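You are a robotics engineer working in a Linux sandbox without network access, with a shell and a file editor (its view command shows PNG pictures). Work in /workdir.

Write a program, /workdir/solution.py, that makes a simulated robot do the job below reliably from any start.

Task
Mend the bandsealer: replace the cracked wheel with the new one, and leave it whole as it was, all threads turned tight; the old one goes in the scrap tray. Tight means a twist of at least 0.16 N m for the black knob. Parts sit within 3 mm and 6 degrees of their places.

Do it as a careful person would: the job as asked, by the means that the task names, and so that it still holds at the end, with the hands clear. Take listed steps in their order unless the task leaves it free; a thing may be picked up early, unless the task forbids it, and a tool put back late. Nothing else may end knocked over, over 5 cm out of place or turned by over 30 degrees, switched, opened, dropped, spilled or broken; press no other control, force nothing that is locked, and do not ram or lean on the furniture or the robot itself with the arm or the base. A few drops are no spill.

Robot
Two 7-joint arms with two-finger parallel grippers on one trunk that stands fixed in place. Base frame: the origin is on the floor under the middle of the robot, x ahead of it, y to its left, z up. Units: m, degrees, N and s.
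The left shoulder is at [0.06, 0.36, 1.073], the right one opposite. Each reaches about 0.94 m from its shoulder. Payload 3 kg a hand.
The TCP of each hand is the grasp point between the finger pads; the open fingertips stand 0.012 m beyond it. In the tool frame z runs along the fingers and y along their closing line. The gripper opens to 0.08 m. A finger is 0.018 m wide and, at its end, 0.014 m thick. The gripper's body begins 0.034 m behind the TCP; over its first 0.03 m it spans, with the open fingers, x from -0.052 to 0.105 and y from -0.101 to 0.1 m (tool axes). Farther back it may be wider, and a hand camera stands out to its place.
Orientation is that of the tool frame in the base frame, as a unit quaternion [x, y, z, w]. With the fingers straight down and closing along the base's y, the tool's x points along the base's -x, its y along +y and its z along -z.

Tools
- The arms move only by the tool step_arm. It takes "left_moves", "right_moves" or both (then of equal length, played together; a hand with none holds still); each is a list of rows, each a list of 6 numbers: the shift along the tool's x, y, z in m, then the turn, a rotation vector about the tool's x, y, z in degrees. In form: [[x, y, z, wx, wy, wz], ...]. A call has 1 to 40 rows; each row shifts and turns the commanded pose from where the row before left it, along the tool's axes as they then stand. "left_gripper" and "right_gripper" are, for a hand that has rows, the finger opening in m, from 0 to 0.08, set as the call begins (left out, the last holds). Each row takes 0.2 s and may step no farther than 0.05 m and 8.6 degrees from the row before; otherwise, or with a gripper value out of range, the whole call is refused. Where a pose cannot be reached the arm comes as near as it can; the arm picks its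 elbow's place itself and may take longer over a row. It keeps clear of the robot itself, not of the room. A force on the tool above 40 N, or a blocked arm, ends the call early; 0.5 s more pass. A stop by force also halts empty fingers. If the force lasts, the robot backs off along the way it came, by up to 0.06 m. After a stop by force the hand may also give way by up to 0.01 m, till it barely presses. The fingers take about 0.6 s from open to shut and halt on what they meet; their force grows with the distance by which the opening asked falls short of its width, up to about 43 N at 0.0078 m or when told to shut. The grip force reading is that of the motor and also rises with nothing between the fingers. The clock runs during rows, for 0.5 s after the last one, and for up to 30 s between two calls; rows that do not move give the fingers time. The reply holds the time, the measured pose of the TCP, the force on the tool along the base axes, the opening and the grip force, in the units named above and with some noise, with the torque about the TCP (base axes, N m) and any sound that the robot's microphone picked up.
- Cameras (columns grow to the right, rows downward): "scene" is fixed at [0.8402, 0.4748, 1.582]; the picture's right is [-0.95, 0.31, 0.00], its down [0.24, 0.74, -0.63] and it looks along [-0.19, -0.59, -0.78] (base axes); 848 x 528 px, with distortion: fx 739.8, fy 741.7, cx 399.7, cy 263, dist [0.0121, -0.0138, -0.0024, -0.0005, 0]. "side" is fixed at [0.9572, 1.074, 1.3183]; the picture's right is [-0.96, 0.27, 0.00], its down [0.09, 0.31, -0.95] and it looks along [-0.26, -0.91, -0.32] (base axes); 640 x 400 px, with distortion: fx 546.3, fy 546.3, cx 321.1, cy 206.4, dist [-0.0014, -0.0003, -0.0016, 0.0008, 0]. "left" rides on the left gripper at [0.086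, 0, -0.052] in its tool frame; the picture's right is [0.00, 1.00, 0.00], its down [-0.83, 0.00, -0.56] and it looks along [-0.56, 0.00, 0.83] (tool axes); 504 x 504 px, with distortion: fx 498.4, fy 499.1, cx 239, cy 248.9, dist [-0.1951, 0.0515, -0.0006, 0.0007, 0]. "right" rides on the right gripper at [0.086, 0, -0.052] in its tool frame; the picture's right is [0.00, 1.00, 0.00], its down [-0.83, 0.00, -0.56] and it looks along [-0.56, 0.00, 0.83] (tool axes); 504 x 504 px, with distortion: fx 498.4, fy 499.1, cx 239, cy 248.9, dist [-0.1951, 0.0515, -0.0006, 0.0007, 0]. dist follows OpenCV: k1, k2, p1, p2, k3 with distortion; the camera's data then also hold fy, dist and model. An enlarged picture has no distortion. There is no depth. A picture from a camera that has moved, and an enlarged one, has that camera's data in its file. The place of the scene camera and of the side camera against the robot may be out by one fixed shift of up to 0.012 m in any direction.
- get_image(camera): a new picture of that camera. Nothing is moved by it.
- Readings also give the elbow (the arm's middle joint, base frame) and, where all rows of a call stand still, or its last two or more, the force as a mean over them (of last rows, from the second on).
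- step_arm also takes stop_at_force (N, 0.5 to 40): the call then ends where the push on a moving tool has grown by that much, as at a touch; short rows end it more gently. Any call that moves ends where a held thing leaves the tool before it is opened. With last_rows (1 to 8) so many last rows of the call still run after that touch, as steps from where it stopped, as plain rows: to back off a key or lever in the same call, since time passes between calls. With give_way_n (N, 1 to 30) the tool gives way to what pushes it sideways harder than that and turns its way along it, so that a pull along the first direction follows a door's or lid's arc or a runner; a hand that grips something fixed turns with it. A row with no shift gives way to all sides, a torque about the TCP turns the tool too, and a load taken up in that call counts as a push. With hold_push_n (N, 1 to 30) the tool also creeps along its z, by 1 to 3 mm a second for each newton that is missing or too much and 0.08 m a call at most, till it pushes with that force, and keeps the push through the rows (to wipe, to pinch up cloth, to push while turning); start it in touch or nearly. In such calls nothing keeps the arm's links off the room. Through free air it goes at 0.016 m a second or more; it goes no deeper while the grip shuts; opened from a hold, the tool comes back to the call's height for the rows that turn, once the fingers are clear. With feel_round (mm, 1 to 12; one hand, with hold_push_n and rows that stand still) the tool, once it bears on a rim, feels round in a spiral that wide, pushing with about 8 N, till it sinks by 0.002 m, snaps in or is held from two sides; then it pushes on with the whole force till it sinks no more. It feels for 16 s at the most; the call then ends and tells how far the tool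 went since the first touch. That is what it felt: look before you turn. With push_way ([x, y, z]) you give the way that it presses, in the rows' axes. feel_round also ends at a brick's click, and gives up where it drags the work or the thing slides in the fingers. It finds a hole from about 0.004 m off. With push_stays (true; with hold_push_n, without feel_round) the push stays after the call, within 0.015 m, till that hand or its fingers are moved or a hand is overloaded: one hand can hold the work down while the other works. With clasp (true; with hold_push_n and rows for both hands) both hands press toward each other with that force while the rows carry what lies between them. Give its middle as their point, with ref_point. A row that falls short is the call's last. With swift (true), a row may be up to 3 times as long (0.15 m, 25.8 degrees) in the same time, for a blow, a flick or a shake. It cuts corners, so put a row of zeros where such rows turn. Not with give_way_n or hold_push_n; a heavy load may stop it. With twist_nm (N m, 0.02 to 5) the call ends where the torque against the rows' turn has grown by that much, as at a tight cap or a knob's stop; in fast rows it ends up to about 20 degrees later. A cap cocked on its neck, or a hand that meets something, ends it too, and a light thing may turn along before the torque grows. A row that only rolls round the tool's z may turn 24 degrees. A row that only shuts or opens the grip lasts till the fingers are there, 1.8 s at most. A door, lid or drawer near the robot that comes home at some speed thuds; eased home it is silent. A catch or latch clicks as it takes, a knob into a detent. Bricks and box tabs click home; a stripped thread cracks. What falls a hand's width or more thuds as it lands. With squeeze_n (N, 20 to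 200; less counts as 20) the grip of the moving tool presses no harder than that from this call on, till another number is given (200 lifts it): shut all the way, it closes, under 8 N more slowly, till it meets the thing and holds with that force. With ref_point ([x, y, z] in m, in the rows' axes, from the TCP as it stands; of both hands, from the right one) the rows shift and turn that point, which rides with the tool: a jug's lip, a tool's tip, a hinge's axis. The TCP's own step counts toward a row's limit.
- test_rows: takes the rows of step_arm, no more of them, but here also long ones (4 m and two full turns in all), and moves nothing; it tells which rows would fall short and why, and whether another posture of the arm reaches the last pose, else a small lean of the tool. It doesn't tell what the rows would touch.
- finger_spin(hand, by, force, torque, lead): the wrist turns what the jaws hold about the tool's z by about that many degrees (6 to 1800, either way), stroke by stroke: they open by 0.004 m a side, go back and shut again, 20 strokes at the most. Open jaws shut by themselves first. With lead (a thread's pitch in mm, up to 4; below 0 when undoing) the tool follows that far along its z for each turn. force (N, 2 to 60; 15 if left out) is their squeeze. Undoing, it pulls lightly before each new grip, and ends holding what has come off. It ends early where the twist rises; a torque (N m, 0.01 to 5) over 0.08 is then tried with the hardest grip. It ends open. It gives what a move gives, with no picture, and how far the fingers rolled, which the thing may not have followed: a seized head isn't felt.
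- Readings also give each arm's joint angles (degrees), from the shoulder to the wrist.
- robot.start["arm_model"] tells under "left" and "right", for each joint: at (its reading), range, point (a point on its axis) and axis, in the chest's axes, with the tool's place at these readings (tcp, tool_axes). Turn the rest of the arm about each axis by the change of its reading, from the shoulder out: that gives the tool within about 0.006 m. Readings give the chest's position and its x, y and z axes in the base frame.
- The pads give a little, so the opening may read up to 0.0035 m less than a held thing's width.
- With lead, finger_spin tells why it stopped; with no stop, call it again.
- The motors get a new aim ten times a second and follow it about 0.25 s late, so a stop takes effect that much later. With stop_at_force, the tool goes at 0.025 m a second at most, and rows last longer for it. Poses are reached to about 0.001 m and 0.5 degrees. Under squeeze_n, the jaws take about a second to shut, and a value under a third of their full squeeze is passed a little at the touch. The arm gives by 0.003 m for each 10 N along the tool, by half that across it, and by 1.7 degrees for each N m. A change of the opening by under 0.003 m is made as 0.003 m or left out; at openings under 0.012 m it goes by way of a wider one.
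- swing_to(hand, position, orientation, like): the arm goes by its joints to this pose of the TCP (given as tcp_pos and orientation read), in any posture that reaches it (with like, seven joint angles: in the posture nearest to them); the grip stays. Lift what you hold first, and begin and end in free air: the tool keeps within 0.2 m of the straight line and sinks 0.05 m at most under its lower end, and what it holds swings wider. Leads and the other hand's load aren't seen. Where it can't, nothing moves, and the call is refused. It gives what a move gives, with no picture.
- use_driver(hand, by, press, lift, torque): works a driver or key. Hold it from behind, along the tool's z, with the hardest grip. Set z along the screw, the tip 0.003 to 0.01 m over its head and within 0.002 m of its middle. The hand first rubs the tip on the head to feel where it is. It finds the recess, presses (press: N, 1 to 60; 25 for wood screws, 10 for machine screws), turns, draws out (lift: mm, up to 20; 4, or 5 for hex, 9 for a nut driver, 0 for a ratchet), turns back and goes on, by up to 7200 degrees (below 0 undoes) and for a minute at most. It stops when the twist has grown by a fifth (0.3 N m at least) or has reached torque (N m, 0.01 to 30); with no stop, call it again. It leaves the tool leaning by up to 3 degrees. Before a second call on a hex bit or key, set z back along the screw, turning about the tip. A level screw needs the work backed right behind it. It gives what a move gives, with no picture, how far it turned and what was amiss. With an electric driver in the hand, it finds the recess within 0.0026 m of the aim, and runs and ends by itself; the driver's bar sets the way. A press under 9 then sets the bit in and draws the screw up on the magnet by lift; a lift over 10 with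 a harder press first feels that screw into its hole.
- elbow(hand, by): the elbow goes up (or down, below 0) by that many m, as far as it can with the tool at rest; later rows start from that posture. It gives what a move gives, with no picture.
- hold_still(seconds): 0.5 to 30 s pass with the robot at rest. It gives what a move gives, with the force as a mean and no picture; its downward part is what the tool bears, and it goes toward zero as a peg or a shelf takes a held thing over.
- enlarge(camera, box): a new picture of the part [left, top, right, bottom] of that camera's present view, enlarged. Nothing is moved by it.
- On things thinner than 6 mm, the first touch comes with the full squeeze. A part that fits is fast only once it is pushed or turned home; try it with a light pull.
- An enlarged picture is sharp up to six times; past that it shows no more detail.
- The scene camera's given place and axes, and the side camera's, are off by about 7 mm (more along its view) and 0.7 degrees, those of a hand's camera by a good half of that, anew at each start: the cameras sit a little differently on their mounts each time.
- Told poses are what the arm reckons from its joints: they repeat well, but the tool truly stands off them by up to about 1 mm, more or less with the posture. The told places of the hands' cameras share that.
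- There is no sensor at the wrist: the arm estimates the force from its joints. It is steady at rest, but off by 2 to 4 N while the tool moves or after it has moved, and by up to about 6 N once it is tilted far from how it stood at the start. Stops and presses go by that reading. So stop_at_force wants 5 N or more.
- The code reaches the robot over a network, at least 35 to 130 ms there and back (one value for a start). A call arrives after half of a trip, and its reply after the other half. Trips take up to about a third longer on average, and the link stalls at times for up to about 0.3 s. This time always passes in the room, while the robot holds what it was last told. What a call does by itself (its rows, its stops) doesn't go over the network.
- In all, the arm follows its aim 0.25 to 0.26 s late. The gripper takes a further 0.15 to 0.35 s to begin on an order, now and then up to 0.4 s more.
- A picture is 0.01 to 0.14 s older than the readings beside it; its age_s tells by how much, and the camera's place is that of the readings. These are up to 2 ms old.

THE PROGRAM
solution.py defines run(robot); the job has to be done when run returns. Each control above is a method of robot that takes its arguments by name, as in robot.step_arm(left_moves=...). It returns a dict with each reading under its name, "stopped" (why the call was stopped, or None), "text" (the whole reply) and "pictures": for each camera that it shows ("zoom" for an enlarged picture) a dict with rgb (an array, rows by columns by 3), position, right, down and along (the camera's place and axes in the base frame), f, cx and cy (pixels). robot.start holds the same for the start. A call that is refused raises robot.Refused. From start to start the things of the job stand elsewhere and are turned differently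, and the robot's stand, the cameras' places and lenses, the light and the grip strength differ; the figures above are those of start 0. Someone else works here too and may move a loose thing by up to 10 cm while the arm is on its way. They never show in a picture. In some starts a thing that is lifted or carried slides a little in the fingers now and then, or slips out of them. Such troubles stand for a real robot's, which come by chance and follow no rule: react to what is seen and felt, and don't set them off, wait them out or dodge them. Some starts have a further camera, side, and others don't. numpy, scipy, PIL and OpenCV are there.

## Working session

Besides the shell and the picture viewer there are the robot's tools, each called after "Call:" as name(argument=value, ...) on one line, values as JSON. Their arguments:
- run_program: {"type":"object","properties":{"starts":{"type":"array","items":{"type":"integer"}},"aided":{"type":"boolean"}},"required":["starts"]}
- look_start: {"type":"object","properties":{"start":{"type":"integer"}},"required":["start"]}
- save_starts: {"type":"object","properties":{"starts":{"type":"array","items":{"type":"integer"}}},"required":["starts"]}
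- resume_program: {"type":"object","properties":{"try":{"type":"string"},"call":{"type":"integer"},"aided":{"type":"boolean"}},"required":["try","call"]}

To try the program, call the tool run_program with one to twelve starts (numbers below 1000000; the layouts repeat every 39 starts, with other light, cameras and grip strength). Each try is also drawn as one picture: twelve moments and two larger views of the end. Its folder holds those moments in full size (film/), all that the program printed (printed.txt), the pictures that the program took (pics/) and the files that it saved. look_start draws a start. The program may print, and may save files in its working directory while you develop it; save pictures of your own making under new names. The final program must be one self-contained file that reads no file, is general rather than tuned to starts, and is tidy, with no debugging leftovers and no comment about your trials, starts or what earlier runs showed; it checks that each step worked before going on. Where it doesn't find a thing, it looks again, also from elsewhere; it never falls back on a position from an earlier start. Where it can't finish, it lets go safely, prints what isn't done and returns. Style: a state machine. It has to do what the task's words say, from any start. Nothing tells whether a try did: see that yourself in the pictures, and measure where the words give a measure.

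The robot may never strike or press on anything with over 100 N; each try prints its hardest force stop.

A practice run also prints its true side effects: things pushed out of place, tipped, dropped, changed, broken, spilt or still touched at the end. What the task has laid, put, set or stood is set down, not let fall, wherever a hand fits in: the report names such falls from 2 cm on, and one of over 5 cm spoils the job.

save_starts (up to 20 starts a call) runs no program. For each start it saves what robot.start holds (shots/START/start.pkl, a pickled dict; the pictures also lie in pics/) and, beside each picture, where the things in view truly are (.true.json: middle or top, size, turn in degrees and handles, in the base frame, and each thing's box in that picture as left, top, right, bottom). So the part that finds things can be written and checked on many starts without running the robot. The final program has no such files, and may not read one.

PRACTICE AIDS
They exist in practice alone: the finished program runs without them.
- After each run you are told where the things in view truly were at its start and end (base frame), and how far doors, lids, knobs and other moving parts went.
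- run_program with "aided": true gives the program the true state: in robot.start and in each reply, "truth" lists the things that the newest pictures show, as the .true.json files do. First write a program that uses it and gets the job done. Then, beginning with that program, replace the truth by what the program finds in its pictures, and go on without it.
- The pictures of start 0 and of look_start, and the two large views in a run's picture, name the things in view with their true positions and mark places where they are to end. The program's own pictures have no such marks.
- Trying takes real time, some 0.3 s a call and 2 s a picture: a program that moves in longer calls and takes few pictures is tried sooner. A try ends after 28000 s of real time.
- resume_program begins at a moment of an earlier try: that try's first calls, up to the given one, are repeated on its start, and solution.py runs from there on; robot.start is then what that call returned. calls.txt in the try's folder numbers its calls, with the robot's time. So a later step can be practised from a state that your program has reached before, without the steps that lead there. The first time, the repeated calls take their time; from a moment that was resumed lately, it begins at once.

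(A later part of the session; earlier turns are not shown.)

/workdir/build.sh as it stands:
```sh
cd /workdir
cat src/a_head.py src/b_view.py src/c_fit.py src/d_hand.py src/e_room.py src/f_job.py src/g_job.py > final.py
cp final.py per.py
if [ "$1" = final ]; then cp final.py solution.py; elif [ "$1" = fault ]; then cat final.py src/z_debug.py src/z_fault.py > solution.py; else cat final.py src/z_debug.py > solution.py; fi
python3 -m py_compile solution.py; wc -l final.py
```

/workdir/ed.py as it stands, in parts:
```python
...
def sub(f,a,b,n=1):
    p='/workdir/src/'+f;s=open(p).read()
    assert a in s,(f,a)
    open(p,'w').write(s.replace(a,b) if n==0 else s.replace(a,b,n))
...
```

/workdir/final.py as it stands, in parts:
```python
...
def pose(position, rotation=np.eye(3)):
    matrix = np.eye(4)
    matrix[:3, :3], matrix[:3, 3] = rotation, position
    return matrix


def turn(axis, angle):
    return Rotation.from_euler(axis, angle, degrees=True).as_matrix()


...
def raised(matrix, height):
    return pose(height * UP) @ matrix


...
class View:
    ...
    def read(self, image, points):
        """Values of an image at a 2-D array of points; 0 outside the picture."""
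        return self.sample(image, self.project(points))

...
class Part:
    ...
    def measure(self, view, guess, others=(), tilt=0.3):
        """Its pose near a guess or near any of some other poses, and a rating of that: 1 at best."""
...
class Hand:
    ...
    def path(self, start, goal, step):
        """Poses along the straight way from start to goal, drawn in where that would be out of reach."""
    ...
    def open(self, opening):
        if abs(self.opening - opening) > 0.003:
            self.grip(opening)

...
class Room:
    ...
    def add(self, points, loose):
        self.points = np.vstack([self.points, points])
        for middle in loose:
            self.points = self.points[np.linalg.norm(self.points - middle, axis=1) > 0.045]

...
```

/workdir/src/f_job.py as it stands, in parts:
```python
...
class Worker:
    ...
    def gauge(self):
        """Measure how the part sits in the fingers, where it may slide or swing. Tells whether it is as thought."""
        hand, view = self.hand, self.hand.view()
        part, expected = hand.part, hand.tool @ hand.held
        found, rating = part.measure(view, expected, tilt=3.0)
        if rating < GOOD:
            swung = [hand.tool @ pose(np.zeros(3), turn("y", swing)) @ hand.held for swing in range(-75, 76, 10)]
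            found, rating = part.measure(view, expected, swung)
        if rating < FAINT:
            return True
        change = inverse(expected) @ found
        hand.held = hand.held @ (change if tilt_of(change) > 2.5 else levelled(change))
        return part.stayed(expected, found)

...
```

```bash
cd /workdir; cat > /tmp/e.py <<'E'
import sys; sys.path.insert(0,'/workdir')
from ed import *
sub('f_job.py','''            swung = [hand.tool @ pose(np.zeros(3), turn("y", swing)) @ hand.held for swing in range(-75, 76, 10)]
            found, rating = part.measure(view, expected, swung)
''','''            slid = [raised(expected, -slide) for slide in (0.006, 0.012)]
            swung = [hand.tool @ pose(np.zeros(3), turn("y", swing)) @ hand.held for swing in range(-75, 76, 10)]
            found, rating = part.measure(view, expected, slid + swung)
''')
E
python3 /tmp/e.py; sh build.sh final; awk 'length>120' final.py; cmp final.py solution.py; python3 - <<'E'
import re,ast,collections
s=open('/workdir/solution.py').read()
words=collections.Counter(re.findall(r'[A-Za-z_][A-Za-z_0-9]*',s))
t=ast.parse(s)
names=set()
for n in ast.walk(t):
    if isinstance(n,(ast.FunctionDef,ast.ClassDef)): names.add(n.name)
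    if isinstance(n,ast.Name) and isinstance(n.ctx,ast.Store): names.add(n.id)
    if isinstance(n,ast.Attribute) and isinstance(n.ctx,ast.Store): names.add(n.attr)
    if isinstance(n,ast.alias): names.add((n.asname or n.name).split('.')[0])
print([n for n in names if words[n]<2])
print(re.findall(r'open\(["\']|truth|pickle|start \d|trial\b',s))
E
python3 -m pyflakes solution.py 2>&1 | head
```

```text
1583 final.py
['tighten', 'pull_old', 'give_up', 'recover', 'scrap_old', 'fit_new', 'survey', 'park_knob', 'start_knob']
[]
python3.13: No module named pyflakes
```

Call:
run_program(starts=[312,313,314,315,316,317,318,319,320,321,322,323])

```text
start 312: the program ran to its end; ended at 642 s after 187 calls; force stops 0; side effects: none; picture: runs/030_start312/film.png
truly, at the start (base frame, m): new wheel middle [0.626, 0.068, 0.752], turned 29.0 degrees; black knob middle [0.729, 0.063, 0.846], turned -135.0 degrees; cracked wheel middle [0.729, 0.063, 0.824], turned -135.0 degrees; band scrap top [0.645, -0.113, 0.744], turned -126.0 degrees; scrap tray middle [0.645, -0.113, 0.755], turned -126.0 degrees
truly, at the end (base frame, m): new wheel middle [0.729, 0.064, 0.824], turned 45.0 degrees; black knob middle [0.729, 0.063, 0.846], turned -22.0 degrees; cracked wheel middle [0.647, -0.114, 0.756], turned 134.0 degrees; band scrap top [0.646, -0.114, 0.744], turned -126.0 degrees
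The new wheel is on, the knob is tight, and the cracked wheel lies in the scrap tray.

start 313: the program ran to its end; ended at 648 s after 197 calls; force stops 0; side effects: none; picture: runs/030_start313/film.png
truly, at the start (base frame, m): new wheel middle [0.706, 0.311, 0.752], turned -22.0 degrees; black knob middle [0.552, 0.169, 0.846], turned -135.0 degrees; cracked wheel middle [0.552, 0.169, 0.824], turned -135.0 degrees; band scrap top [0.481, -0.012, 0.744], turned -125.0 degrees; scrap tray middle [0.481, -0.012, 0.755], turned -125.0 degrees; band sealer leaflet middle [0.768, -0.076, 0.873], turned -131.0 degrees
truly, at the end (base frame, m): new wheel middle [0.552, 0.169, 0.824], turned 45.0 degrees; black knob middle [0.552, 0.169, 0.846], turned 27.0 degrees; cracked wheel middle [0.481, -0.015, 0.756], turned 154.0 degrees; band scrap top [0.481, -0.013, 0.744], turned -125.0 degrees
Could not put the new wheel on the shaft: the new wheel slipped out of the fingers.
The new wheel is on, the knob is tight, and the cracked wheel lies in the scrap tray.

start 314: the program ran to its end; ended at 640 s after 187 calls; force stops 0; side effects: none; picture: runs/030_start314/film.png
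truly, at the start (base frame, m): new wheel middle [0.813, -0.384, 0.752], turned 31.0 degrees; black knob middle [0.66, -0.171, 0.846], turned 180.0 degrees; cracked wheel middle [0.66, -0.171, 0.824], turned -180.0 degrees; band scrap top [0.481, -0.346, 0.744], turned -148.0 degrees; scrap tray middle [0.481, -0.346, 0.755], turned -148.0 degrees; band sealer leaflet middle [0.717, -0.567, 0.873], turned 178.0 degrees
truly, at the end (base frame, m): new wheel middle [0.66, -0.171, 0.824], turned 0.0 degrees; black knob middle [0.66, -0.171, 0.846], turned 18.0 degrees; cracked wheel middle [0.48, -0.346, 0.756], turned -116.0 degrees; band scrap top [0.481, -0.346, 0.744], turned -148.0 degrees; scrap tray middle [0.481, -0.346, 0.755], turned -148.0 degrees
The new wheel is on, the knob is tight, and the cracked wheel lies in the scrap tray.

start 315: the program ran to its end; ended at 589 s after 161 calls; force stops 0; side effects: none; picture: runs/030_start315/film.png
truly, at the start (base frame, m): new wheel middle [0.525, -0.489, 0.752], turned 71.0 degrees; black knob middle [0.51, -0.321, 0.846], turned 180.0 degrees; cracked wheel middle [0.51, -0.321, 0.824], turned 180.0 degrees; band scrap top [0.365, -0.472, 0.744], turned -155.0 degrees; band sealer leaflet middle [0.548, -0.724, 0.873], turned -179.0 degrees; scrap tray middle [0.365, -0.472, 0.755], turned -155.0 degrees
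truly, at the end (base frame, m): new wheel middle [0.51, -0.321, 0.824], turned -90.0 degrees; black knob middle [0.51, -0.321, 0.846], turned 32.0 degrees; cracked wheel middle [0.365, -0.478, 0.756], turned -65.0 degrees; band scrap top [0.365, -0.472, 0.744], turned -155.0 degrees; scrap tray middle [0.365, -0.472, 0.755], turned -155.0 degrees
The new wheel is on, the knob is tight, and the cracked wheel lies in the scrap tray.

start 316: the program ran to its end; ended at 653 s after 198 calls; force stops 0; side effects: none; picture: runs/030_start316/film.png
truly, at the start (base frame, m): new wheel middle [0.798, 0.31, 0.752], turned 10.0 degrees; black knob middle [0.623, 0.099, 0.846], turned -135.0 degrees; cracked wheel middle [0.623, 0.099, 0.824], turned -135.0 degrees; band scrap top [0.578, -0.162, 0.744], turned -154.0 degrees; scrap tray middle [0.578, -0.162, 0.755], turned -154.0 degrees
truly, at the end (base frame, m): new wheel middle [0.623, 0.099, 0.824], turned -45.0 degrees; black knob middle [0.623, 0.099, 0.846], turned -68.0 degrees; cracked wheel middle [0.58, -0.161, 0.756], turned -109.0 degrees; band scrap top [0.578, -0.162, 0.744], turned -154.0 degrees
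Could not put the new wheel on the shaft: the new wheel slipped out of the fingers.
The new wheel is on, the knob is tight, and the cracked wheel lies in the scrap tray.

start 317: the program ran to its end; ended at 604 s after 174 calls; force stops 0; side effects: none; picture: runs/030_start317/film.png
truly, at the start (base frame, m): new wheel middle [0.788, 0.189, 0.752], turned 156.0 degrees; black knob middle [0.588, 0.134, 0.846], turned -135.0 degrees; cracked wheel middle [0.588, 0.134, 0.824], turned -135.0 degrees; band scrap top [0.527, -0.044, 0.744], turned -139.0 degrees; band sealer leaflet middle [0.815, -0.087, 0.873], turned -133.0 degrees; scrap tray middle [0.527, -0.044, 0.755], turned -139.0 degrees
truly, at the end (base frame, m): new wheel middle [0.588, 0.134, 0.824], turned -134.0 degrees; black knob middle [0.588, 0.134, 0.846], turned -53.0 degrees; cracked wheel middle [0.526, -0.047, 0.756], turned 133.0 degrees; band scrap top [0.526, -0.044, 0.744], turned -139.0 degrees
The new wheel is on, the knob is tight, and the cracked wheel lies in the scrap tray.

start 318: the program ran to its end; ended at 648 s after 193 calls; force stops 0; side effects: none; picture: runs/030_start318/film.png
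truly, at the start (base frame, m): new wheel middle [0.732, 0.06, 0.752], turned -65.0 degrees; black knob middle [0.588, 0.134, 0.846], turned -135.0 degrees; cracked wheel middle [0.588, 0.134, 0.824], turned -135.0 degrees; band scrap top [0.531, -0.112, 0.744], turned -128.0 degrees; band sealer leaflet middle [0.821, -0.14, 0.873], turned -128.0 degrees; scrap tray middle [0.531, -0.112, 0.755], turned -128.0 degrees
truly, at the end (base frame, m): new wheel middle [0.587, 0.134, 0.824], turned 135.0 degrees; black knob middle [0.588, 0.134, 0.846], turned -82.0 degrees; cracked wheel middle [0.533, -0.113, 0.756], turned 141.0 degrees; band scrap top [0.531, -0.112, 0.744], turned -128.0 degrees
The new wheel is on, the knob is tight, and the cracked wheel lies in the scrap tray.

start 319: the program ran to its end; ended at 655 s after 194 calls; force stops 0; side effects: none; picture: runs/030_start319/film.png
truly, at the start (base frame, m): new wheel middle [0.902, 0.192, 0.752], turned -62.0 degrees; black knob middle [0.588, 0.134, 0.846], turned -135.0 degrees; cracked wheel middle [0.588, 0.134, 0.824], turned -135.0 degrees; band scrap top [0.548, -0.109, 0.744], turned -117.0 degrees; scrap tray middle [0.548, -0.109, 0.755], turned -117.0 degrees
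truly, at the end (base frame, m): new wheel middle [0.588, 0.134, 0.824], turned 45.0 degrees; black knob middle [0.588, 0.134, 0.846], turned 8.0 degrees; cracked wheel middle [0.548, -0.111, 0.756], turned 153.0 degrees; band scrap top [0.548, -0.109, 0.744], turned -117.0 degrees
The new wheel is on, the knob is tight, and the cracked wheel lies in the scrap tray.

start 320: the program ran to its end; ended at 609 s after 178 calls; force stops 0; side effects: none; picture: runs/030_start320/film.png
truly, at the start (base frame, m): new wheel middle [0.839, 0.169, 0.752], turned 145.0 degrees; black knob middle [0.588, 0.134, 0.846], turned -135.0 degrees; cracked wheel middle [0.588, 0.134, 0.824], turned -135.0 degrees; band scrap top [0.471, -0.05, 0.744], turned -116.0 degrees; band sealer leaflet middle [0.767, -0.143, 0.873], turned -138.0 degrees; scrap tray middle [0.471, -0.05, 0.755], turned -116.0 degrees
truly, at the end (base frame, m): new wheel middle [0.587, 0.134, 0.824], turned 136.0 degrees; black knob middle [0.588, 0.134, 0.846], turned -32.0 degrees; cracked wheel middle [0.472, -0.05, 0.756], turned 153.0 degrees; band scrap top [0.471, -0.05, 0.744], turned -116.0 degrees
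The new wheel is on, the knob is tight, and the cracked wheel lies in the scrap tray.

start 321: the program ran to its end; ended at 605 s after 169 calls; force stops 0; side effects: none; picture: runs/030_start321/film.png
truly, at the start (base frame, m): new wheel middle [0.801, 0.331, 0.752], turned -161.0 degrees; black knob middle [0.552, 0.24, 0.846], turned -135.0 degrees; cracked wheel middle [0.552, 0.24, 0.824], turned -135.0 degrees; band scrap top [0.489, 0.009, 0.744], turned -143.0 degrees; band sealer leaflet middle [0.868, 0.058, 0.873], turned -143.0 degrees; scrap tray middle [0.489, 0.009, 0.755], turned -143.0 degrees
truly, at the end (base frame, m): new wheel middle [0.553, 0.24, 0.824], turned 135.0 degrees; black knob middle [0.552, 0.24, 0.846], turned -28.0 degrees; cracked wheel middle [0.492, 0.01, 0.756], turned 149.0 degrees; band scrap top [0.489, 0.009, 0.744], turned -143.0 degrees
The new wheel is on, the knob is tight, and the cracked wheel lies in the scrap tray.

start 322: the program ran to its end; ended at 636 s after 198 calls; force stops 0; side effects: none; picture: runs/030_start322/film.png
truly, at the start (base frame, m): new wheel middle [0.942, 0.271, 0.752], turned -172.0 degrees; black knob middle [0.658, 0.063, 0.846], turned -135.0 degrees; cracked wheel middle [0.658, 0.063, 0.824], turned -135.0 degrees; band scrap top [0.598, -0.185, 0.744], turned -136.0 degrees; scrap tray middle [0.598, -0.185, 0.755], turned -136.0 degrees; band sealer leaflet middle [0.954, -0.153, 0.873], turned -127.0 degrees
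truly, at the end (base frame, m): new wheel middle [0.658, 0.064, 0.824], turned -135.0 degrees; black knob middle [0.658, 0.063, 0.846], turned -78.0 degrees; cracked wheel middle [0.597, -0.186, 0.756], turned 75.0 degrees; band scrap top [0.598, -0.185, 0.744], turned -136.0 degrees
The new wheel is on, the knob is tight, and the cracked wheel lies in the scrap tray.

start 323: the program ran to its end; ended at 591 s after 168 calls; force stops 0; side effects: none; picture: runs/030_start323/film.png
truly, at the start (base frame, m): new wheel middle [0.885, 0.278, 0.752], turned 20.0 degrees; black knob middle [0.623, 0.169, 0.846], turned -135.0 degrees; cracked wheel middle [0.623, 0.169, 0.824], turned -135.0 degrees; band scrap top [0.53, -0.024, 0.744], turned -141.0 degrees; scrap tray middle [0.53, -0.024, 0.755], turned -141.0 degrees
truly, at the end (base frame, m): new wheel middle [0.623, 0.169, 0.824], turned -45.0 degrees; black knob middle [0.623, 0.169, 0.846], turned -33.0 degrees; cracked wheel middle [0.529, -0.026, 0.756], turned -110.0 degrees; band scrap top [0.531, -0.025, 0.744], turned -141.0 degrees
The new wheel is on, the knob is tight, and the cracked wheel lies in the scrap tray.
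```

View /workdir/runs/030_start316/film.png

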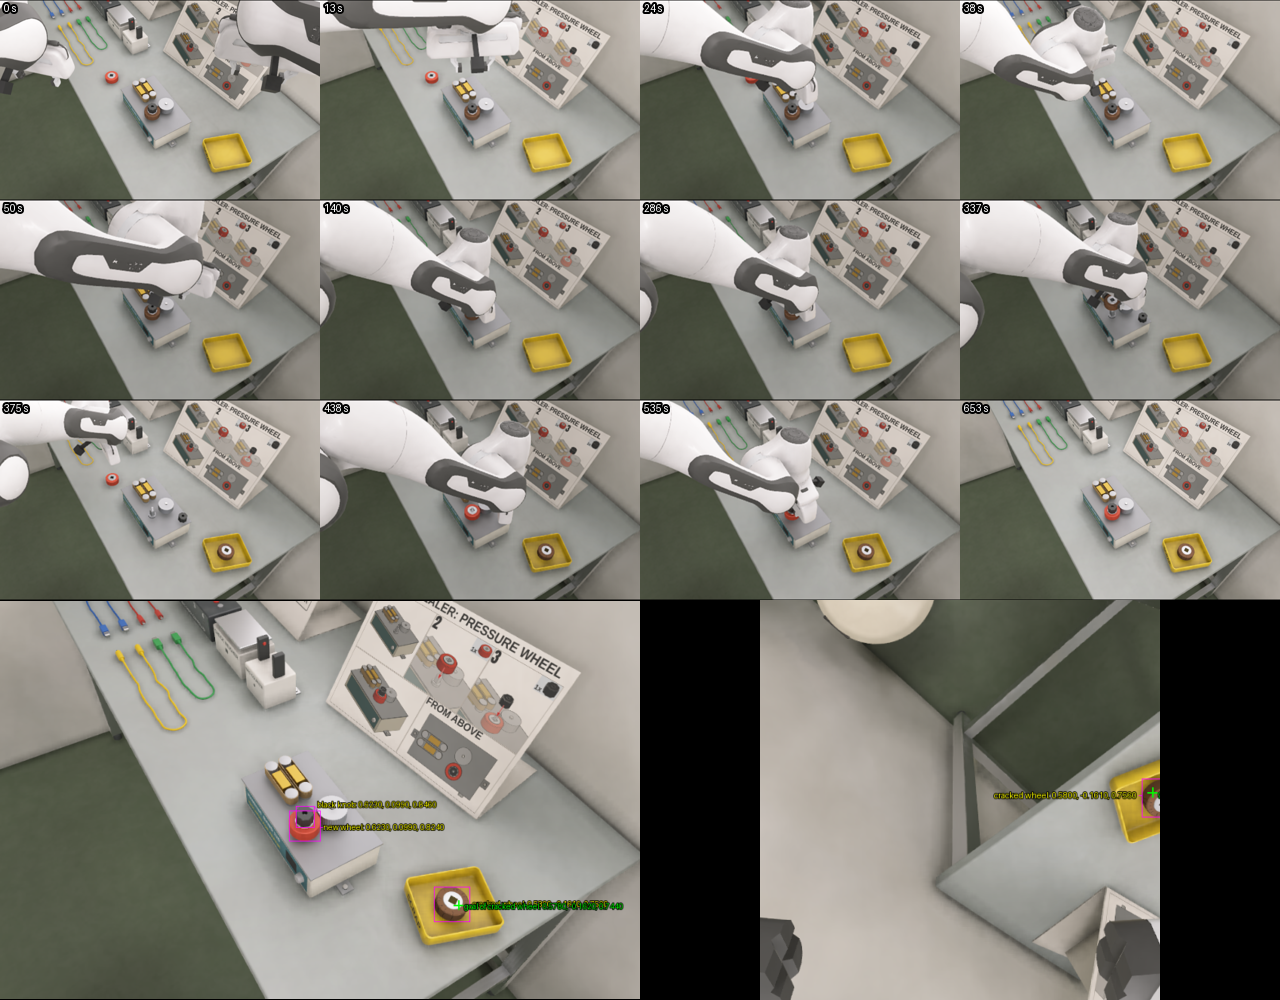

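```bash
cd /workdir; ls runs/030_start316; grep -n "finger_spin" runs/030_start316/calls.txt | cut -c1-260; for s in $(seq 312 323); do echo -n "$s: "; grep "finger_spin" runs/030_start$s/calls.txt | tail -1 | cut -c1-230; done; grep -h -i "torque asked" runs/029_start26[3-6]/log.txt | cut -c1-420
```

```text
calls.txt
film
film.png
pics
printed.txt
solution.py
47:47 140.0 s finger_spin
52:52 212.9 s finger_spin
57:57 286.3 s finger_spin
62:62 301.2 s finger_spin
165:165 479.1 s finger_spin
172:172 535.2 s finger_spin
179:179 590.6 s finger_spin
186:186 631.9 s finger_spin
312: 174 618.0 s finger_spin
313: 187 627.2 s finger_spin
314: 177 621.2 s finger_spin
315: 153 574.4 s finger_spin
316: 186 631.9 s finger_spin
317: 163 585.4 s finger_spin
318: 181 626.1 s finger_spin
319: 180 631.1 s finger_spin
320: 167 589.3 s finger_spin
321: 157 584.1 s finger_spin
322: 185 614.7 s finger_spin
323: 156 570.6 s finger_spin
162 fing r 0 by=720 force=25 lead=1.25 torque=0.35 t 607.1 [0.5096, -0.2706, 0.8545] yaw 63.9 lean 0.3 F [-0.8, -0.8, 0.6] Mz 0.09 w 0.0453 q7 -49.8 E [0.1899, -0.3449, 1.3721] the twist at the wrist rose to the torque asked for ['fingers rolled: 364.0', 'strokes: 5']
183 fing l 0 by=720 force=25 lead=1.25 torque=0.35 t 619.0 [0.5874, 0.1332, 0.8556] yaw -76.2 lean 0.3 F [-0.1, 0.6, -2.1] Mz 0.03 w 0.0454 q7 -42.3 E [0.262, 0.3239, 1.327] the twist at the wrist rose to the torque asked for ['fingers rolled: 384.0', 'strokes: 5']
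191 fing l 0 by=720 force=25 lead=1.25 torque=0.35 t 651.4 [0.6585, 0.0633, 0.8545] yaw 158.1 lean 0.7 F [-1.4, 0.3, -0.1] Mz -0.27 w 0.0458 q7 -155.0 E [0.3301, 0.3389, 1.2561] the twist at the wrist rose to the torque asked for ['fingers rolled: 346.0', 'strokes: 4']
198 fing l 0 by=720 force=25 lead=1.25 torque=0.35 t 639.7 [0.6575, 0.2043, 0.8535] yaw -169.2 lean 0.5 F [0.0, 0.0, -0.1] Mz 0.07 w 0.0451 q7 -135.8 E [0.3, 0.3909, 1.2919] the twist at the wrist rose to the torque asked for ['fingers rolled: 322.0', 'strokes: 4']
```

Call:
run_program(starts=[324,325,326,327,328,329,330,331,332,333,334,335])

```text
start 324: the program ran to its end; ended at 612 s after 176 calls; force stops 0; side effects: none; picture: runs/031_start324/film.png
truly, at the start (base frame, m): new wheel middle [0.8, 0.19, 0.752], turned 44.0 degrees; black knob middle [0.588, 0.134, 0.846], turned -135.0 degrees; cracked wheel middle [0.588, 0.134, 0.824], turned -135.0 degrees; band scrap top [0.481, -0.067, 0.744], turned -127.0 degrees; band sealer leaflet middle [0.796, -0.09, 0.873], turned -135.0 degrees; scrap tray middle [0.481, -0.067, 0.755], turned -127.0 degrees
truly, at the end (base frame, m): new wheel middle [0.588, 0.134, 0.824], turned 139.0 degrees; black knob middle [0.588, 0.134, 0.846], turned -158.0 degrees; cracked wheel middle [0.484, -0.069, 0.756], turned 144.0 degrees; band scrap top [0.481, -0.067, 0.744], turned -127.0 degrees
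The new wheel is on, the knob is tight, and the cracked wheel lies in the scrap tray.

start 325: the program ran to its end; ended at 625 s after 170 calls; force stops 0; side effects: none; picture: runs/031_start325/film.png
truly, at the start (base frame, m): new wheel middle [0.805, 0.312, 0.752], turned -116.0 degrees; black knob middle [0.588, 0.204, 0.846], turned -135.0 degrees; cracked wheel middle [0.588, 0.204, 0.824], turned -135.0 degrees; band scrap top [0.53, 0.017, 0.744], turned -134.0 degrees; band sealer leaflet middle [0.901, 0.005, 0.873], turned -127.0 degrees; scrap tray middle [0.53, 0.017, 0.755], turned -134.0 degrees
truly, at the end (base frame, m): new wheel middle [0.587, 0.204, 0.824], turned -45.0 degrees; black knob middle [0.588, 0.204, 0.846], turned 107.0 degrees; cracked wheel middle [0.53, 0.016, 0.756], turned 145.0 degrees; band scrap top [0.53, 0.017, 0.744], turned -135.0 degrees
The new wheel is on, the knob is tight, and the cracked wheel lies in the scrap tray.

start 326: the program ran to its end; ended at 625 s after 180 calls; force stops 0; side effects: none; picture: runs/031_start326/film.png
truly, at the start (base frame, m): new wheel middle [0.667, 0.162, 0.752], turned -74.0 degrees; black knob middle [0.658, 0.063, 0.846], turned -135.0 degrees; cracked wheel middle [0.658, 0.063, 0.824], turned -135.0 degrees; band scrap top [0.552, -0.116, 0.744], turned -105.0 degrees; scrap tray middle [0.552, -0.116, 0.755], turned -105.0 degrees
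truly, at the end (base frame, m): new wheel middle [0.658, 0.063, 0.824], turned -45.0 degrees; black knob middle [0.658, 0.063, 0.846], turned -80.0 degrees; cracked wheel middle [0.55, -0.116, 0.756], turned 165.0 degrees; band scrap top [0.552, -0.116, 0.744], turned -105.0 degrees
The new wheel is on, the knob is tight, and the cracked wheel lies in the scrap tray.

start 327: the program ran to its end; ended at 585 s after 169 calls; force stops 0; side effects: none; picture: runs/031_start327/film.png
truly, at the start (base frame, m): new wheel middle [0.792, 0.251, 0.752], turned -76.0 degrees; black knob middle [0.552, 0.24, 0.846], turned -135.0 degrees; cracked wheel middle [0.552, 0.24, 0.824], turned -135.0 degrees; band scrap top [0.554, 0.016, 0.744], turned -99.0 degrees; scrap tray middle [0.554, 0.016, 0.755], turned -99.0 degrees; band sealer leaflet middle [0.774, -0.075, 0.873], turned -136.0 degrees
truly, at the end (base frame, m): new wheel middle [0.552, 0.24, 0.824], turned -44.0 degrees; black knob middle [0.552, 0.24, 0.846], turned -133.0 degrees; cracked wheel middle [0.556, 0.016, 0.756], turned 171.0 degrees; band scrap top [0.555, 0.015, 0.744], turned -99.0 degrees
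The new wheel is on, the knob is tight, and the cracked wheel lies in the scrap tray.

start 328: the program ran to its end; ended at 1006 s after 354 calls; force stops 0; side effects: none; picture: runs/031_start328/film.png
truly, at the start (base frame, m): new wheel middle [0.791, 0.314, 0.752], turned 71.0 degrees; black knob middle [0.588, 0.205, 0.846], turned -135.0 degrees; cracked wheel middle [0.588, 0.205, 0.824], turned -135.0 degrees; band scrap top [0.52, 0.014, 0.744], turned -119.0 degrees; scrap tray middle [0.52, 0.014, 0.755], turned -119.0 degrees; band sealer leaflet middle [0.793, -0.067, 0.873], turned -137.0 degrees
truly, at the end (base frame, m): new wheel middle [0.588, 0.205, 0.824], turned 136.0 degrees; black knob middle [0.588, 0.205, 0.846], turned 38.0 degrees; cracked wheel middle [0.518, 0.015, 0.756], turned 150.0 degrees; band scrap top [0.52, 0.013, 0.744], turned -119.0 degrees
Could not put the knob aside: the knob slipped out of the fingers.
Could not put the knob aside: the knob cannot be reached.
The new wheel is on, the knob is tight, and the cracked wheel lies in the scrap tray.

start 329: the program ran to its end; ended at 591 s after 164 calls; force stops 0; side effects: none; picture: runs/031_start329/film.png
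truly, at the start (base frame, m): new wheel middle [0.806, 0.231, 0.752], turned 142.0 degrees; black knob middle [0.588, 0.204, 0.846], turned -135.0 degrees; cracked wheel middle [0.588, 0.204, 0.824], turned -135.0 degrees; band scrap top [0.495, 0.02, 0.744], turned -109.0 degrees; band sealer leaflet middle [0.875, 0.05, 0.873], turned -134.0 degrees; scrap tray middle [0.495, 0.02, 0.755], turned -109.0 degrees
truly, at the end (base frame, m): new wheel middle [0.588, 0.204, 0.824], turned 135.0 degrees; black knob middle [0.588, 0.204, 0.846], turned -18.0 degrees; cracked wheel middle [0.494, 0.022, 0.756], turned 162.0 degrees; band scrap top [0.495, 0.02, 0.744], turned -109.0 degrees
The new wheel is on, the knob is tight, and the cracked wheel lies in the scrap tray.

start 330: the program ran to its end; ended at 608 s after 171 calls; force stops 0; side effects: none; picture: runs/031_start330/film.png
truly, at the start (base frame, m): new wheel middle [0.782, 0.296, 0.752], turned -126.0 degrees; black knob middle [0.552, 0.24, 0.846], turned -135.0 degrees; cracked wheel middle [0.552, 0.24, 0.824], turned -135.0 degrees; band scrap top [0.478, 0.077, 0.744], turned -129.0 degrees; band sealer leaflet middle [0.862, 0.105, 0.873], turned -141.0 degrees; scrap tray middle [0.478, 0.077, 0.755], turned -129.0 degrees
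truly, at the end (base frame, m): new wheel middle [0.553, 0.24, 0.824], turned -44.0 degrees; black knob middle [0.552, 0.24, 0.846], turned -50.0 degrees; cracked wheel middle [0.481, 0.083, 0.756], turned 130.0 degrees; band scrap top [0.478, 0.077, 0.744], turned -129.0 degrees
The new wheel is on, the knob is tight, and the cracked wheel lies in the scrap tray.

start 331: the program ran to its end; ended at 606 s after 274 calls; force stops 0; side effects: none; picture: runs/031_start331/film.png
truly, at the start (base frame, m): new wheel middle [0.663, -0.505, 0.752], turned -82.0 degrees; black knob middle [0.61, -0.321, 0.846], turned 180.0 degrees; cracked wheel middle [0.61, -0.321, 0.824], turned -180.0 degrees; band scrap top [0.398, -0.447, 0.744], turned -172.0 degrees; scrap tray middle [0.398, -0.447, 0.755], turned -172.0 degrees; band sealer leaflet middle [0.6, -0.715, 0.873], turned 178.0 degrees
truly, at the end (base frame, m): new wheel middle [0.554, -0.318, 0.818], turned 140.0 degrees; black knob middle [0.546, -0.399, 0.816], turned -17.0 degrees; cracked wheel middle [0.397, -0.45, 0.756], turned -141.0 degrees; band scrap top [0.398, -0.447, 0.744], turned -172.0 degrees; scrap tray middle [0.398, -0.447, 0.755], turned -172.0 degrees
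Could not put the new wheel on the shaft: the new wheel cannot be put down as it is held.
Could not put the new wheel on the shaft: the new wheel does not go down over the shaft.
Could not put the new wheel on the shaft: the new wheel slipped out of the fingers.
Could not put the new wheel on the shaft: the new wheel does not go down over the shaft.
Could not draw back, look around and free the hand: the new wheel cannot be put down as it is held.
Could not put the new wheel on the shaft: the new wheel cannot be put down as it is held.
Could not draw back, look around and free the hand: the new wheel cannot be put down as it is held.
Not done: put the new wheel on the shaft; start the knob on its thread; turn the knob tight; check the work.

start 332: the program ran to its end; ended at 782 s after 284 calls; force stops 0; side effects: none; picture: runs/031_start332/film.png
truly, at the start (base frame, m): new wheel middle [0.817, 0.096, 0.752], turned -97.0 degrees; black knob middle [0.721, -0.19, 0.846], turned -90.0 degrees; cracked wheel middle [0.721, -0.19, 0.824], turned -90.0 degrees; band scrap top [0.799, -0.39, 0.744], turned -69.0 degrees; scrap tray middle [0.799, -0.39, 0.755], turned -69.0 degrees
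truly, at the end (base frame, m): new wheel middle [0.721, -0.19, 0.824], turned 89.0 degrees; black knob middle [0.721, -0.19, 0.846], turned -42.0 degrees; cracked wheel middle [0.798, -0.389, 0.756], turned -159.0 degrees; band scrap top [0.799, -0.39, 0.744], turned -69.0 degrees
Could not put the new wheel on the shaft: the new wheel cannot be reached.
Could not put the new wheel on the shaft: the new wheel cannot be reached.
Could not put the new wheel on the shaft: the new wheel cannot be reached.
The new wheel is on, the knob is tight, and the cracked wheel lies in the scrap tray.

start 333: the program ran to its end; ended at 691 s after 202 calls; force stops 0; side effects: none; picture: runs/031_start333/film.png
truly, at the start (base frame, m): new wheel middle [0.834, -0.367, 0.752], turned -75.0 degrees; black knob middle [0.56, -0.171, 0.846], turned 180.0 degrees; cracked wheel middle [0.56, -0.171, 0.824], turned -180.0 degrees; band scrap top [0.368, -0.24, 0.744], turned 160.0 degrees; band sealer leaflet middle [0.517, -0.536, 0.873], turned -173.0 degrees; scrap tray middle [0.368, -0.24, 0.755], turned 160.0 degrees
truly, at the end (base frame, m): new wheel middle [0.56, -0.171, 0.824], turned -89.0 degrees; black knob middle [0.56, -0.171, 0.846], turned -27.0 degrees; cracked wheel middle [0.375, -0.243, 0.756], turned -121.0 degrees; band scrap top [0.368, -0.239, 0.744], turned 160.0 degrees; band sealer leaflet middle [0.517, -0.536, 0.873], turned -173.0 degrees
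The new wheel is on, the knob is tight, and the cracked wheel lies in the scrap tray.

start 334: the program ran to its end; ended at 620 s after 180 calls; force stops 0; side effects: none; picture: runs/031_start334/film.png
truly, at the start (base frame, m): new wheel middle [0.832, 0.284, 0.752], turned 43.0 degrees; black knob middle [0.588, 0.134, 0.846], turned -135.0 degrees; cracked wheel middle [0.588, 0.134, 0.824], turned -135.0 degrees; band scrap top [0.489, -0.002, 0.744], turned -126.0 degrees; scrap tray middle [0.489, -0.002, 0.755], turned -126.0 degrees
truly, at the end (base frame, m): new wheel middle [0.588, 0.133, 0.824], turned 44.0 degrees; black knob middle [0.588, 0.134, 0.846], turned -41.0 degrees; cracked wheel middle [0.495, 0.0, 0.756], turned -97.0 degrees; band scrap top [0.489, -0.002, 0.744], turned -126.0 degrees
The new wheel is on, the knob is tight, and the cracked wheel lies in the scrap tray.

start 335: the program ran to its end; ended at 608 s after 170 calls; force stops 0; side effects: none; picture: runs/031_start335/film.png
truly, at the start (base frame, m): new wheel middle [0.897, 0.281, 0.752], turned 176.0 degrees; black knob middle [0.623, 0.098, 0.846], turned -135.0 degrees; cracked wheel middle [0.623, 0.098, 0.824], turned -135.0 degrees; band scrap top [0.508, -0.044, 0.744], turned -108.0 degrees; band sealer leaflet middle [0.89, -0.02, 0.873], turned -146.0 degrees; scrap tray middle [0.508, -0.044, 0.755], turned -108.0 degrees
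truly, at the end (base frame, m): new wheel middle [0.623, 0.098, 0.824], turned 136.0 degrees; black knob middle [0.623, 0.098, 0.846], turned -52.0 degrees; cracked wheel middle [0.508, -0.044, 0.756], turned 112.0 degrees; band scrap top [0.508, -0.044, 0.744], turned -108.0 degrees
The new wheel is on, the knob is tight, and the cracked wheel lies in the scrap tray.
```

Call:
run_program(starts=[336,337,338,339,340,341,342,343,344,345,346,347])

```text
start 336: the program ran to its end; ended at 591 s after 170 calls; force stops 0; side effects: none; picture: runs/032_start336/film.png
truly, at the start (base frame, m): new wheel middle [0.784, 0.092, 0.752], turned -139.0 degrees; black knob middle [0.623, 0.169, 0.846], turned -135.0 degrees; cracked wheel middle [0.623, 0.169, 0.824], turned -135.0 degrees; band scrap top [0.577, -0.058, 0.744], turned -118.0 degrees; scrap tray middle [0.577, -0.058, 0.755], turned -118.0 degrees; band sealer leaflet middle [0.864, -0.102, 0.873], turned -143.0 degrees
truly, at the end (base frame, m): new wheel middle [0.623, 0.169, 0.824], turned 45.0 degrees; black knob middle [0.623, 0.169, 0.846], turned 18.0 degrees; cracked wheel middle [0.577, -0.057, 0.756], turned 163.0 degrees; band scrap top [0.577, -0.058, 0.744], turned -118.0 degrees
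The new wheel is on, the knob is tight, and the cracked wheel lies in the scrap tray.

start 337: the program ran to its end; ended at 591 s after 167 calls; force stops 0; side effects: none; picture: runs/032_start337/film.png
truly, at the start (base frame, m): new wheel middle [0.784, 0.084, 0.752], turned -2.0 degrees; black knob middle [0.588, 0.134, 0.846], turned -135.0 degrees; cracked wheel middle [0.588, 0.134, 0.824], turned -135.0 degrees; band scrap top [0.494, -0.064, 0.744], turned -123.0 degrees; scrap tray middle [0.494, -0.064, 0.755], turned -123.0 degrees; band sealer leaflet middle [0.871, -0.09, 0.873], turned -134.0 degrees
truly, at the end (base frame, m): new wheel middle [0.588, 0.134, 0.824], turned 45.0 degrees; black knob middle [0.588, 0.134, 0.846], turned -38.0 degrees; cracked wheel middle [0.495, -0.062, 0.756], turned 157.0 degrees; band scrap top [0.494, -0.064, 0.744], turned -123.0 degrees
The new wheel is on, the knob is tight, and the cracked wheel lies in the scrap tray.

start 338: the program ran to its end; ended at 645 s after 196 calls; force stops 0; side effects: none; picture: runs/032_start338/film.png
truly, at the start (base frame, m): new wheel middle [0.923, 0.259, 0.752], turned -105.0 degrees; black knob middle [0.588, 0.134, 0.846], turned -135.0 degrees; cracked wheel middle [0.588, 0.134, 0.824], turned -135.0 degrees; band scrap top [0.548, -0.07, 0.744], turned -155.0 degrees; scrap tray middle [0.548, -0.07, 0.755], turned -155.0 degrees; band sealer leaflet middle [0.804, -0.118, 0.873], turned -141.0 degrees
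truly, at the end (base frame, m): new wheel middle [0.588, 0.134, 0.824], turned -135.0 degrees; black knob middle [0.588, 0.134, 0.846], turned 155.0 degrees; cracked wheel middle [0.547, -0.074, 0.756], turned -106.0 degrees; band scrap top [0.548, -0.07, 0.744], turned -155.0 degrees
The new wheel is on, the knob is tight, and the cracked wheel lies in the scrap tray.

start 339: the program ran to its end; ended at 647 s after 197 calls; force stops 0; side effects: none; picture: runs/032_start339/film.png
truly, at the start (base frame, m): new wheel middle [0.857, -0.366, 0.752], turned -106.0 degrees; black knob middle [0.66, -0.271, 0.846], turned 180.0 degrees; cracked wheel middle [0.66, -0.271, 0.824], turned 180.0 degrees; band scrap top [0.457, -0.393, 0.744], turned 154.0 degrees; scrap tray middle [0.457, -0.393, 0.755], turned 154.0 degrees; band sealer leaflet middle [0.776, -0.622, 0.873], turned 179.0 degrees
truly, at the end (base frame, m): new wheel middle [0.66, -0.271, 0.824], turned 90.0 degrees; black knob middle [0.66, -0.271, 0.846], turned -136.0 degrees; cracked wheel middle [0.457, -0.392, 0.756], turned -177.0 degrees; band scrap top [0.457, -0.393, 0.744], turned 154.0 degrees; scrap tray middle [0.457, -0.393, 0.755], turned 154.0 degrees
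The new wheel is on, the knob is tight, and the cracked wheel lies in the scrap tray.

start 340: the program ran to its end; ended at 574 s after 163 calls; force stops 0; side effects: none; picture: runs/032_start340/film.png
truly, at the start (base frame, m): new wheel middle [0.807, 0.175, 0.752], turned 18.0 degrees; black knob middle [0.552, 0.169, 0.846], turned -135.0 degrees; cracked wheel middle [0.552, 0.169, 0.824], turned -135.0 degrees; band scrap top [0.5, -0.03, 0.744], turned -146.0 degrees; band sealer leaflet middle [0.753, -0.118, 0.873], turned -135.0 degrees; scrap tray middle [0.5, -0.03, 0.755], turned -146.0 degrees
truly, at the end (base frame, m): new wheel middle [0.552, 0.169, 0.824], turned 44.0 degrees; black knob middle [0.552, 0.169, 0.846], turned -116.0 degrees; cracked wheel middle [0.513, -0.024, 0.756], turned -108.0 degrees; band scrap top [0.5, -0.03, 0.744], turned -146.0 degrees
The new wheel is on, the knob is tight, and the cracked wheel lies in the scrap tray.

start 341: the program ran to its end; ended at 628 s after 182 calls; force stops 0; side effects: none; picture: runs/032_start341/film.png
truly, at the start (base frame, m): new wheel middle [0.518, -0.412, 0.752], turned -82.0 degrees; black knob middle [0.51, -0.271, 0.846], turned 180.0 degrees; cracked wheel middle [0.51, -0.271, 0.824], turned -180.0 degrees; band scrap top [0.375, -0.422, 0.744], turned -174.0 degrees; band sealer leaflet middle [0.51, -0.646, 0.873], turned 179.0 degrees; scrap tray middle [0.375, -0.422, 0.755], turned -174.0 degrees
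truly, at the end (base frame, m): new wheel middle [0.51, -0.271, 0.824], turned 90.0 degrees; black knob middle [0.51, -0.271, 0.846], turned -67.0 degrees; cracked wheel middle [0.382, -0.421, 0.756], turned -114.0 degrees; band scrap top [0.375, -0.422, 0.744], turned -174.0 degrees; band sealer leaflet middle [0.51, -0.646, 0.873], turned 179.0 degrees; scrap tray middle [0.375, -0.422, 0.755], turned -174.0 degrees
The new wheel is on, the knob is tight, and the cracked wheel lies in the scrap tray.

start 342: the program ran to its end; ended at 687 s after 216 calls; force stops 0; side effects: none; picture: runs/032_start342/film.png
truly, at the start (base frame, m): new wheel middle [0.89, 0.139, 0.752], turned 47.0 degrees; black knob middle [0.588, 0.134, 0.846], turned -135.0 degrees; cracked wheel middle [0.588, 0.134, 0.824], turned -135.0 degrees; band scrap top [0.486, -0.082, 0.744], turned -128.0 degrees; scrap tray middle [0.486, -0.082, 0.755], turned -128.0 degrees; band sealer leaflet middle [0.813, -0.189, 0.873], turned -129.0 degrees
truly, at the end (base frame, m): new wheel middle [0.588, 0.134, 0.824], turned 45.0 degrees; black knob middle [0.588, 0.134, 0.846], turned -51.0 degrees; cracked wheel middle [0.487, -0.083, 0.756], turned 141.0 degrees; band scrap top [0.486, -0.083, 0.744], turned -128.0 degrees
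Could not put the new wheel on the shaft: the new wheel slipped out of the fingers.
The new wheel is on, the knob is tight, and the cracked wheel lies in the scrap tray.

start 343: the program ran to its end; ended at 698 s after 210 calls; force stops 0; side effects: none; picture: runs/032_start343/film.png
truly, at the start (base frame, m): new wheel middle [0.77, -0.019, 0.752], turned 141.0 degrees; black knob middle [0.658, 0.063, 0.846], turned -135.0 degrees; cracked wheel middle [0.658, 0.063, 0.824], turned -135.0 degrees; band scrap top [0.673, -0.139, 0.744], turned -108.0 degrees; scrap tray middle [0.673, -0.139, 0.755], turned -108.0 degrees
truly, at the end (base frame, m): new wheel middle [0.659, 0.063, 0.824], turned 135.0 degrees; black knob middle [0.658, 0.063, 0.846], turned -45.0 degrees; cracked wheel middle [0.675, -0.14, 0.756], turned 102.0 degrees; band scrap top [0.674, -0.139, 0.744], turned -108.0 degrees
The new wheel is on, the knob is tight, and the cracked wheel lies in the scrap tray.

start 344: the program ran to its end; ended at 594 s after 175 calls; force stops 0; side effects: none; picture: runs/032_start344/film.png
truly, at the start (base frame, m): new wheel middle [0.745, 0.066, 0.752], turned -19.0 degrees; black knob middle [0.658, 0.204, 0.846], turned -135.0 degrees; cracked wheel middle [0.658, 0.204, 0.824], turned -135.0 degrees; band scrap top [0.552, 0.046, 0.744], turned -123.0 degrees; scrap tray middle [0.552, 0.046, 0.755], turned -123.0 degrees
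truly, at the end (base frame, m): new wheel middle [0.658, 0.205, 0.824], turned 135.0 degrees; black knob middle [0.658, 0.204, 0.846], turned -23.0 degrees; cracked wheel middle [0.555, 0.045, 0.756], turned 157.0 degrees; band scrap top [0.552, 0.045, 0.744], turned -123.0 degrees
The new wheel is on, the knob is tight, and the cracked wheel lies in the scrap tray.

start 345: the program ran to its end; ended at 624 s after 174 calls; force stops 0; side effects: none; picture: runs/032_start345/film.png
truly, at the start (base frame, m): new wheel middle [0.685, 0.182, 0.752], turned 139.0 degrees; black knob middle [0.658, 0.063, 0.846], turned -135.0 degrees; cracked wheel middle [0.658, 0.063, 0.824], turned -135.0 degrees; band scrap top [0.598, -0.124, 0.744], turned -157.0 degrees; scrap tray middle [0.598, -0.124, 0.755], turned -157.0 degrees; band sealer leaflet middle [0.891, -0.262, 0.873], turned -135.0 degrees
truly, at the end (base frame, m): new wheel middle [0.658, 0.063, 0.824], turned 135.0 degrees; black knob middle [0.658, 0.063, 0.846], turned -53.0 degrees; cracked wheel middle [0.592, -0.126, 0.756], turned -106.0 degrees; band scrap top [0.599, -0.125, 0.744], turned -157.0 degrees
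The new wheel is on, the knob is tight, and the cracked wheel lies in the scrap tray.

start 346: the program ran to its end; ended at 670 s after 198 calls; force stops 0; side effects: none; picture: runs/032_start346/film.png
truly, at the start (base frame, m): new wheel middle [0.783, 0.171, 0.752], turned 132.0 degrees; black knob middle [0.721, -0.19, 0.846], turned -90.0 degrees; cracked wheel middle [0.721, -0.19, 0.824], turned -90.0 degrees; band scrap top [0.83, -0.351, 0.744], turned -107.0 degrees
truly, at the end (base frame, m): new wheel middle [0.721, -0.19, 0.824], turned 0.0 degrees; black knob middle [0.721, -0.19, 0.846], turned -22.0 degrees; cracked wheel middle [0.836, -0.358, 0.756], turned -69.0 degrees; band scrap top [0.831, -0.351, 0.744], turned -107.0 degrees
The new wheel is on, the knob is tight, and the cracked wheel lies in the scrap tray.

start 347: the program ran to its end; ended at 679 s after 205 calls; force stops 0; side effects: none; picture: runs/032_start347/film.png
truly, at the start (base frame, m): new wheel middle [0.853, -0.397, 0.752], turned 46.0 degrees; black knob middle [0.56, -0.171, 0.846], turned 180.0 degrees; cracked wheel middle [0.56, -0.171, 0.824], turned -180.0 degrees; band scrap top [0.42, -0.312, 0.744], turned -154.0 degrees; band sealer leaflet middle [0.513, -0.526, 0.873], turned 178.0 degrees; scrap tray middle [0.42, -0.312, 0.755], turned -154.0 degrees
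truly, at the end (base frame, m): new wheel middle [0.56, -0.171, 0.824], turned -91.0 degrees; black knob middle [0.56, -0.171, 0.846], turned 53.0 degrees; cracked wheel middle [0.42, -0.314, 0.756], turned -124.0 degrees; band scrap top [0.419, -0.312, 0.744], turned -154.0 degrees; band sealer leaflet middle [0.513, -0.526, 0.873], turned 178.0 degrees; scrap tray middle [0.419, -0.312, 0.755], turned -154.0 degrees
Could not put the new wheel on the shaft: the new wheel slipped out of the fingers.
The new wheel is on, the knob is tight, and the cracked wheel lies in the scrap tray.
```

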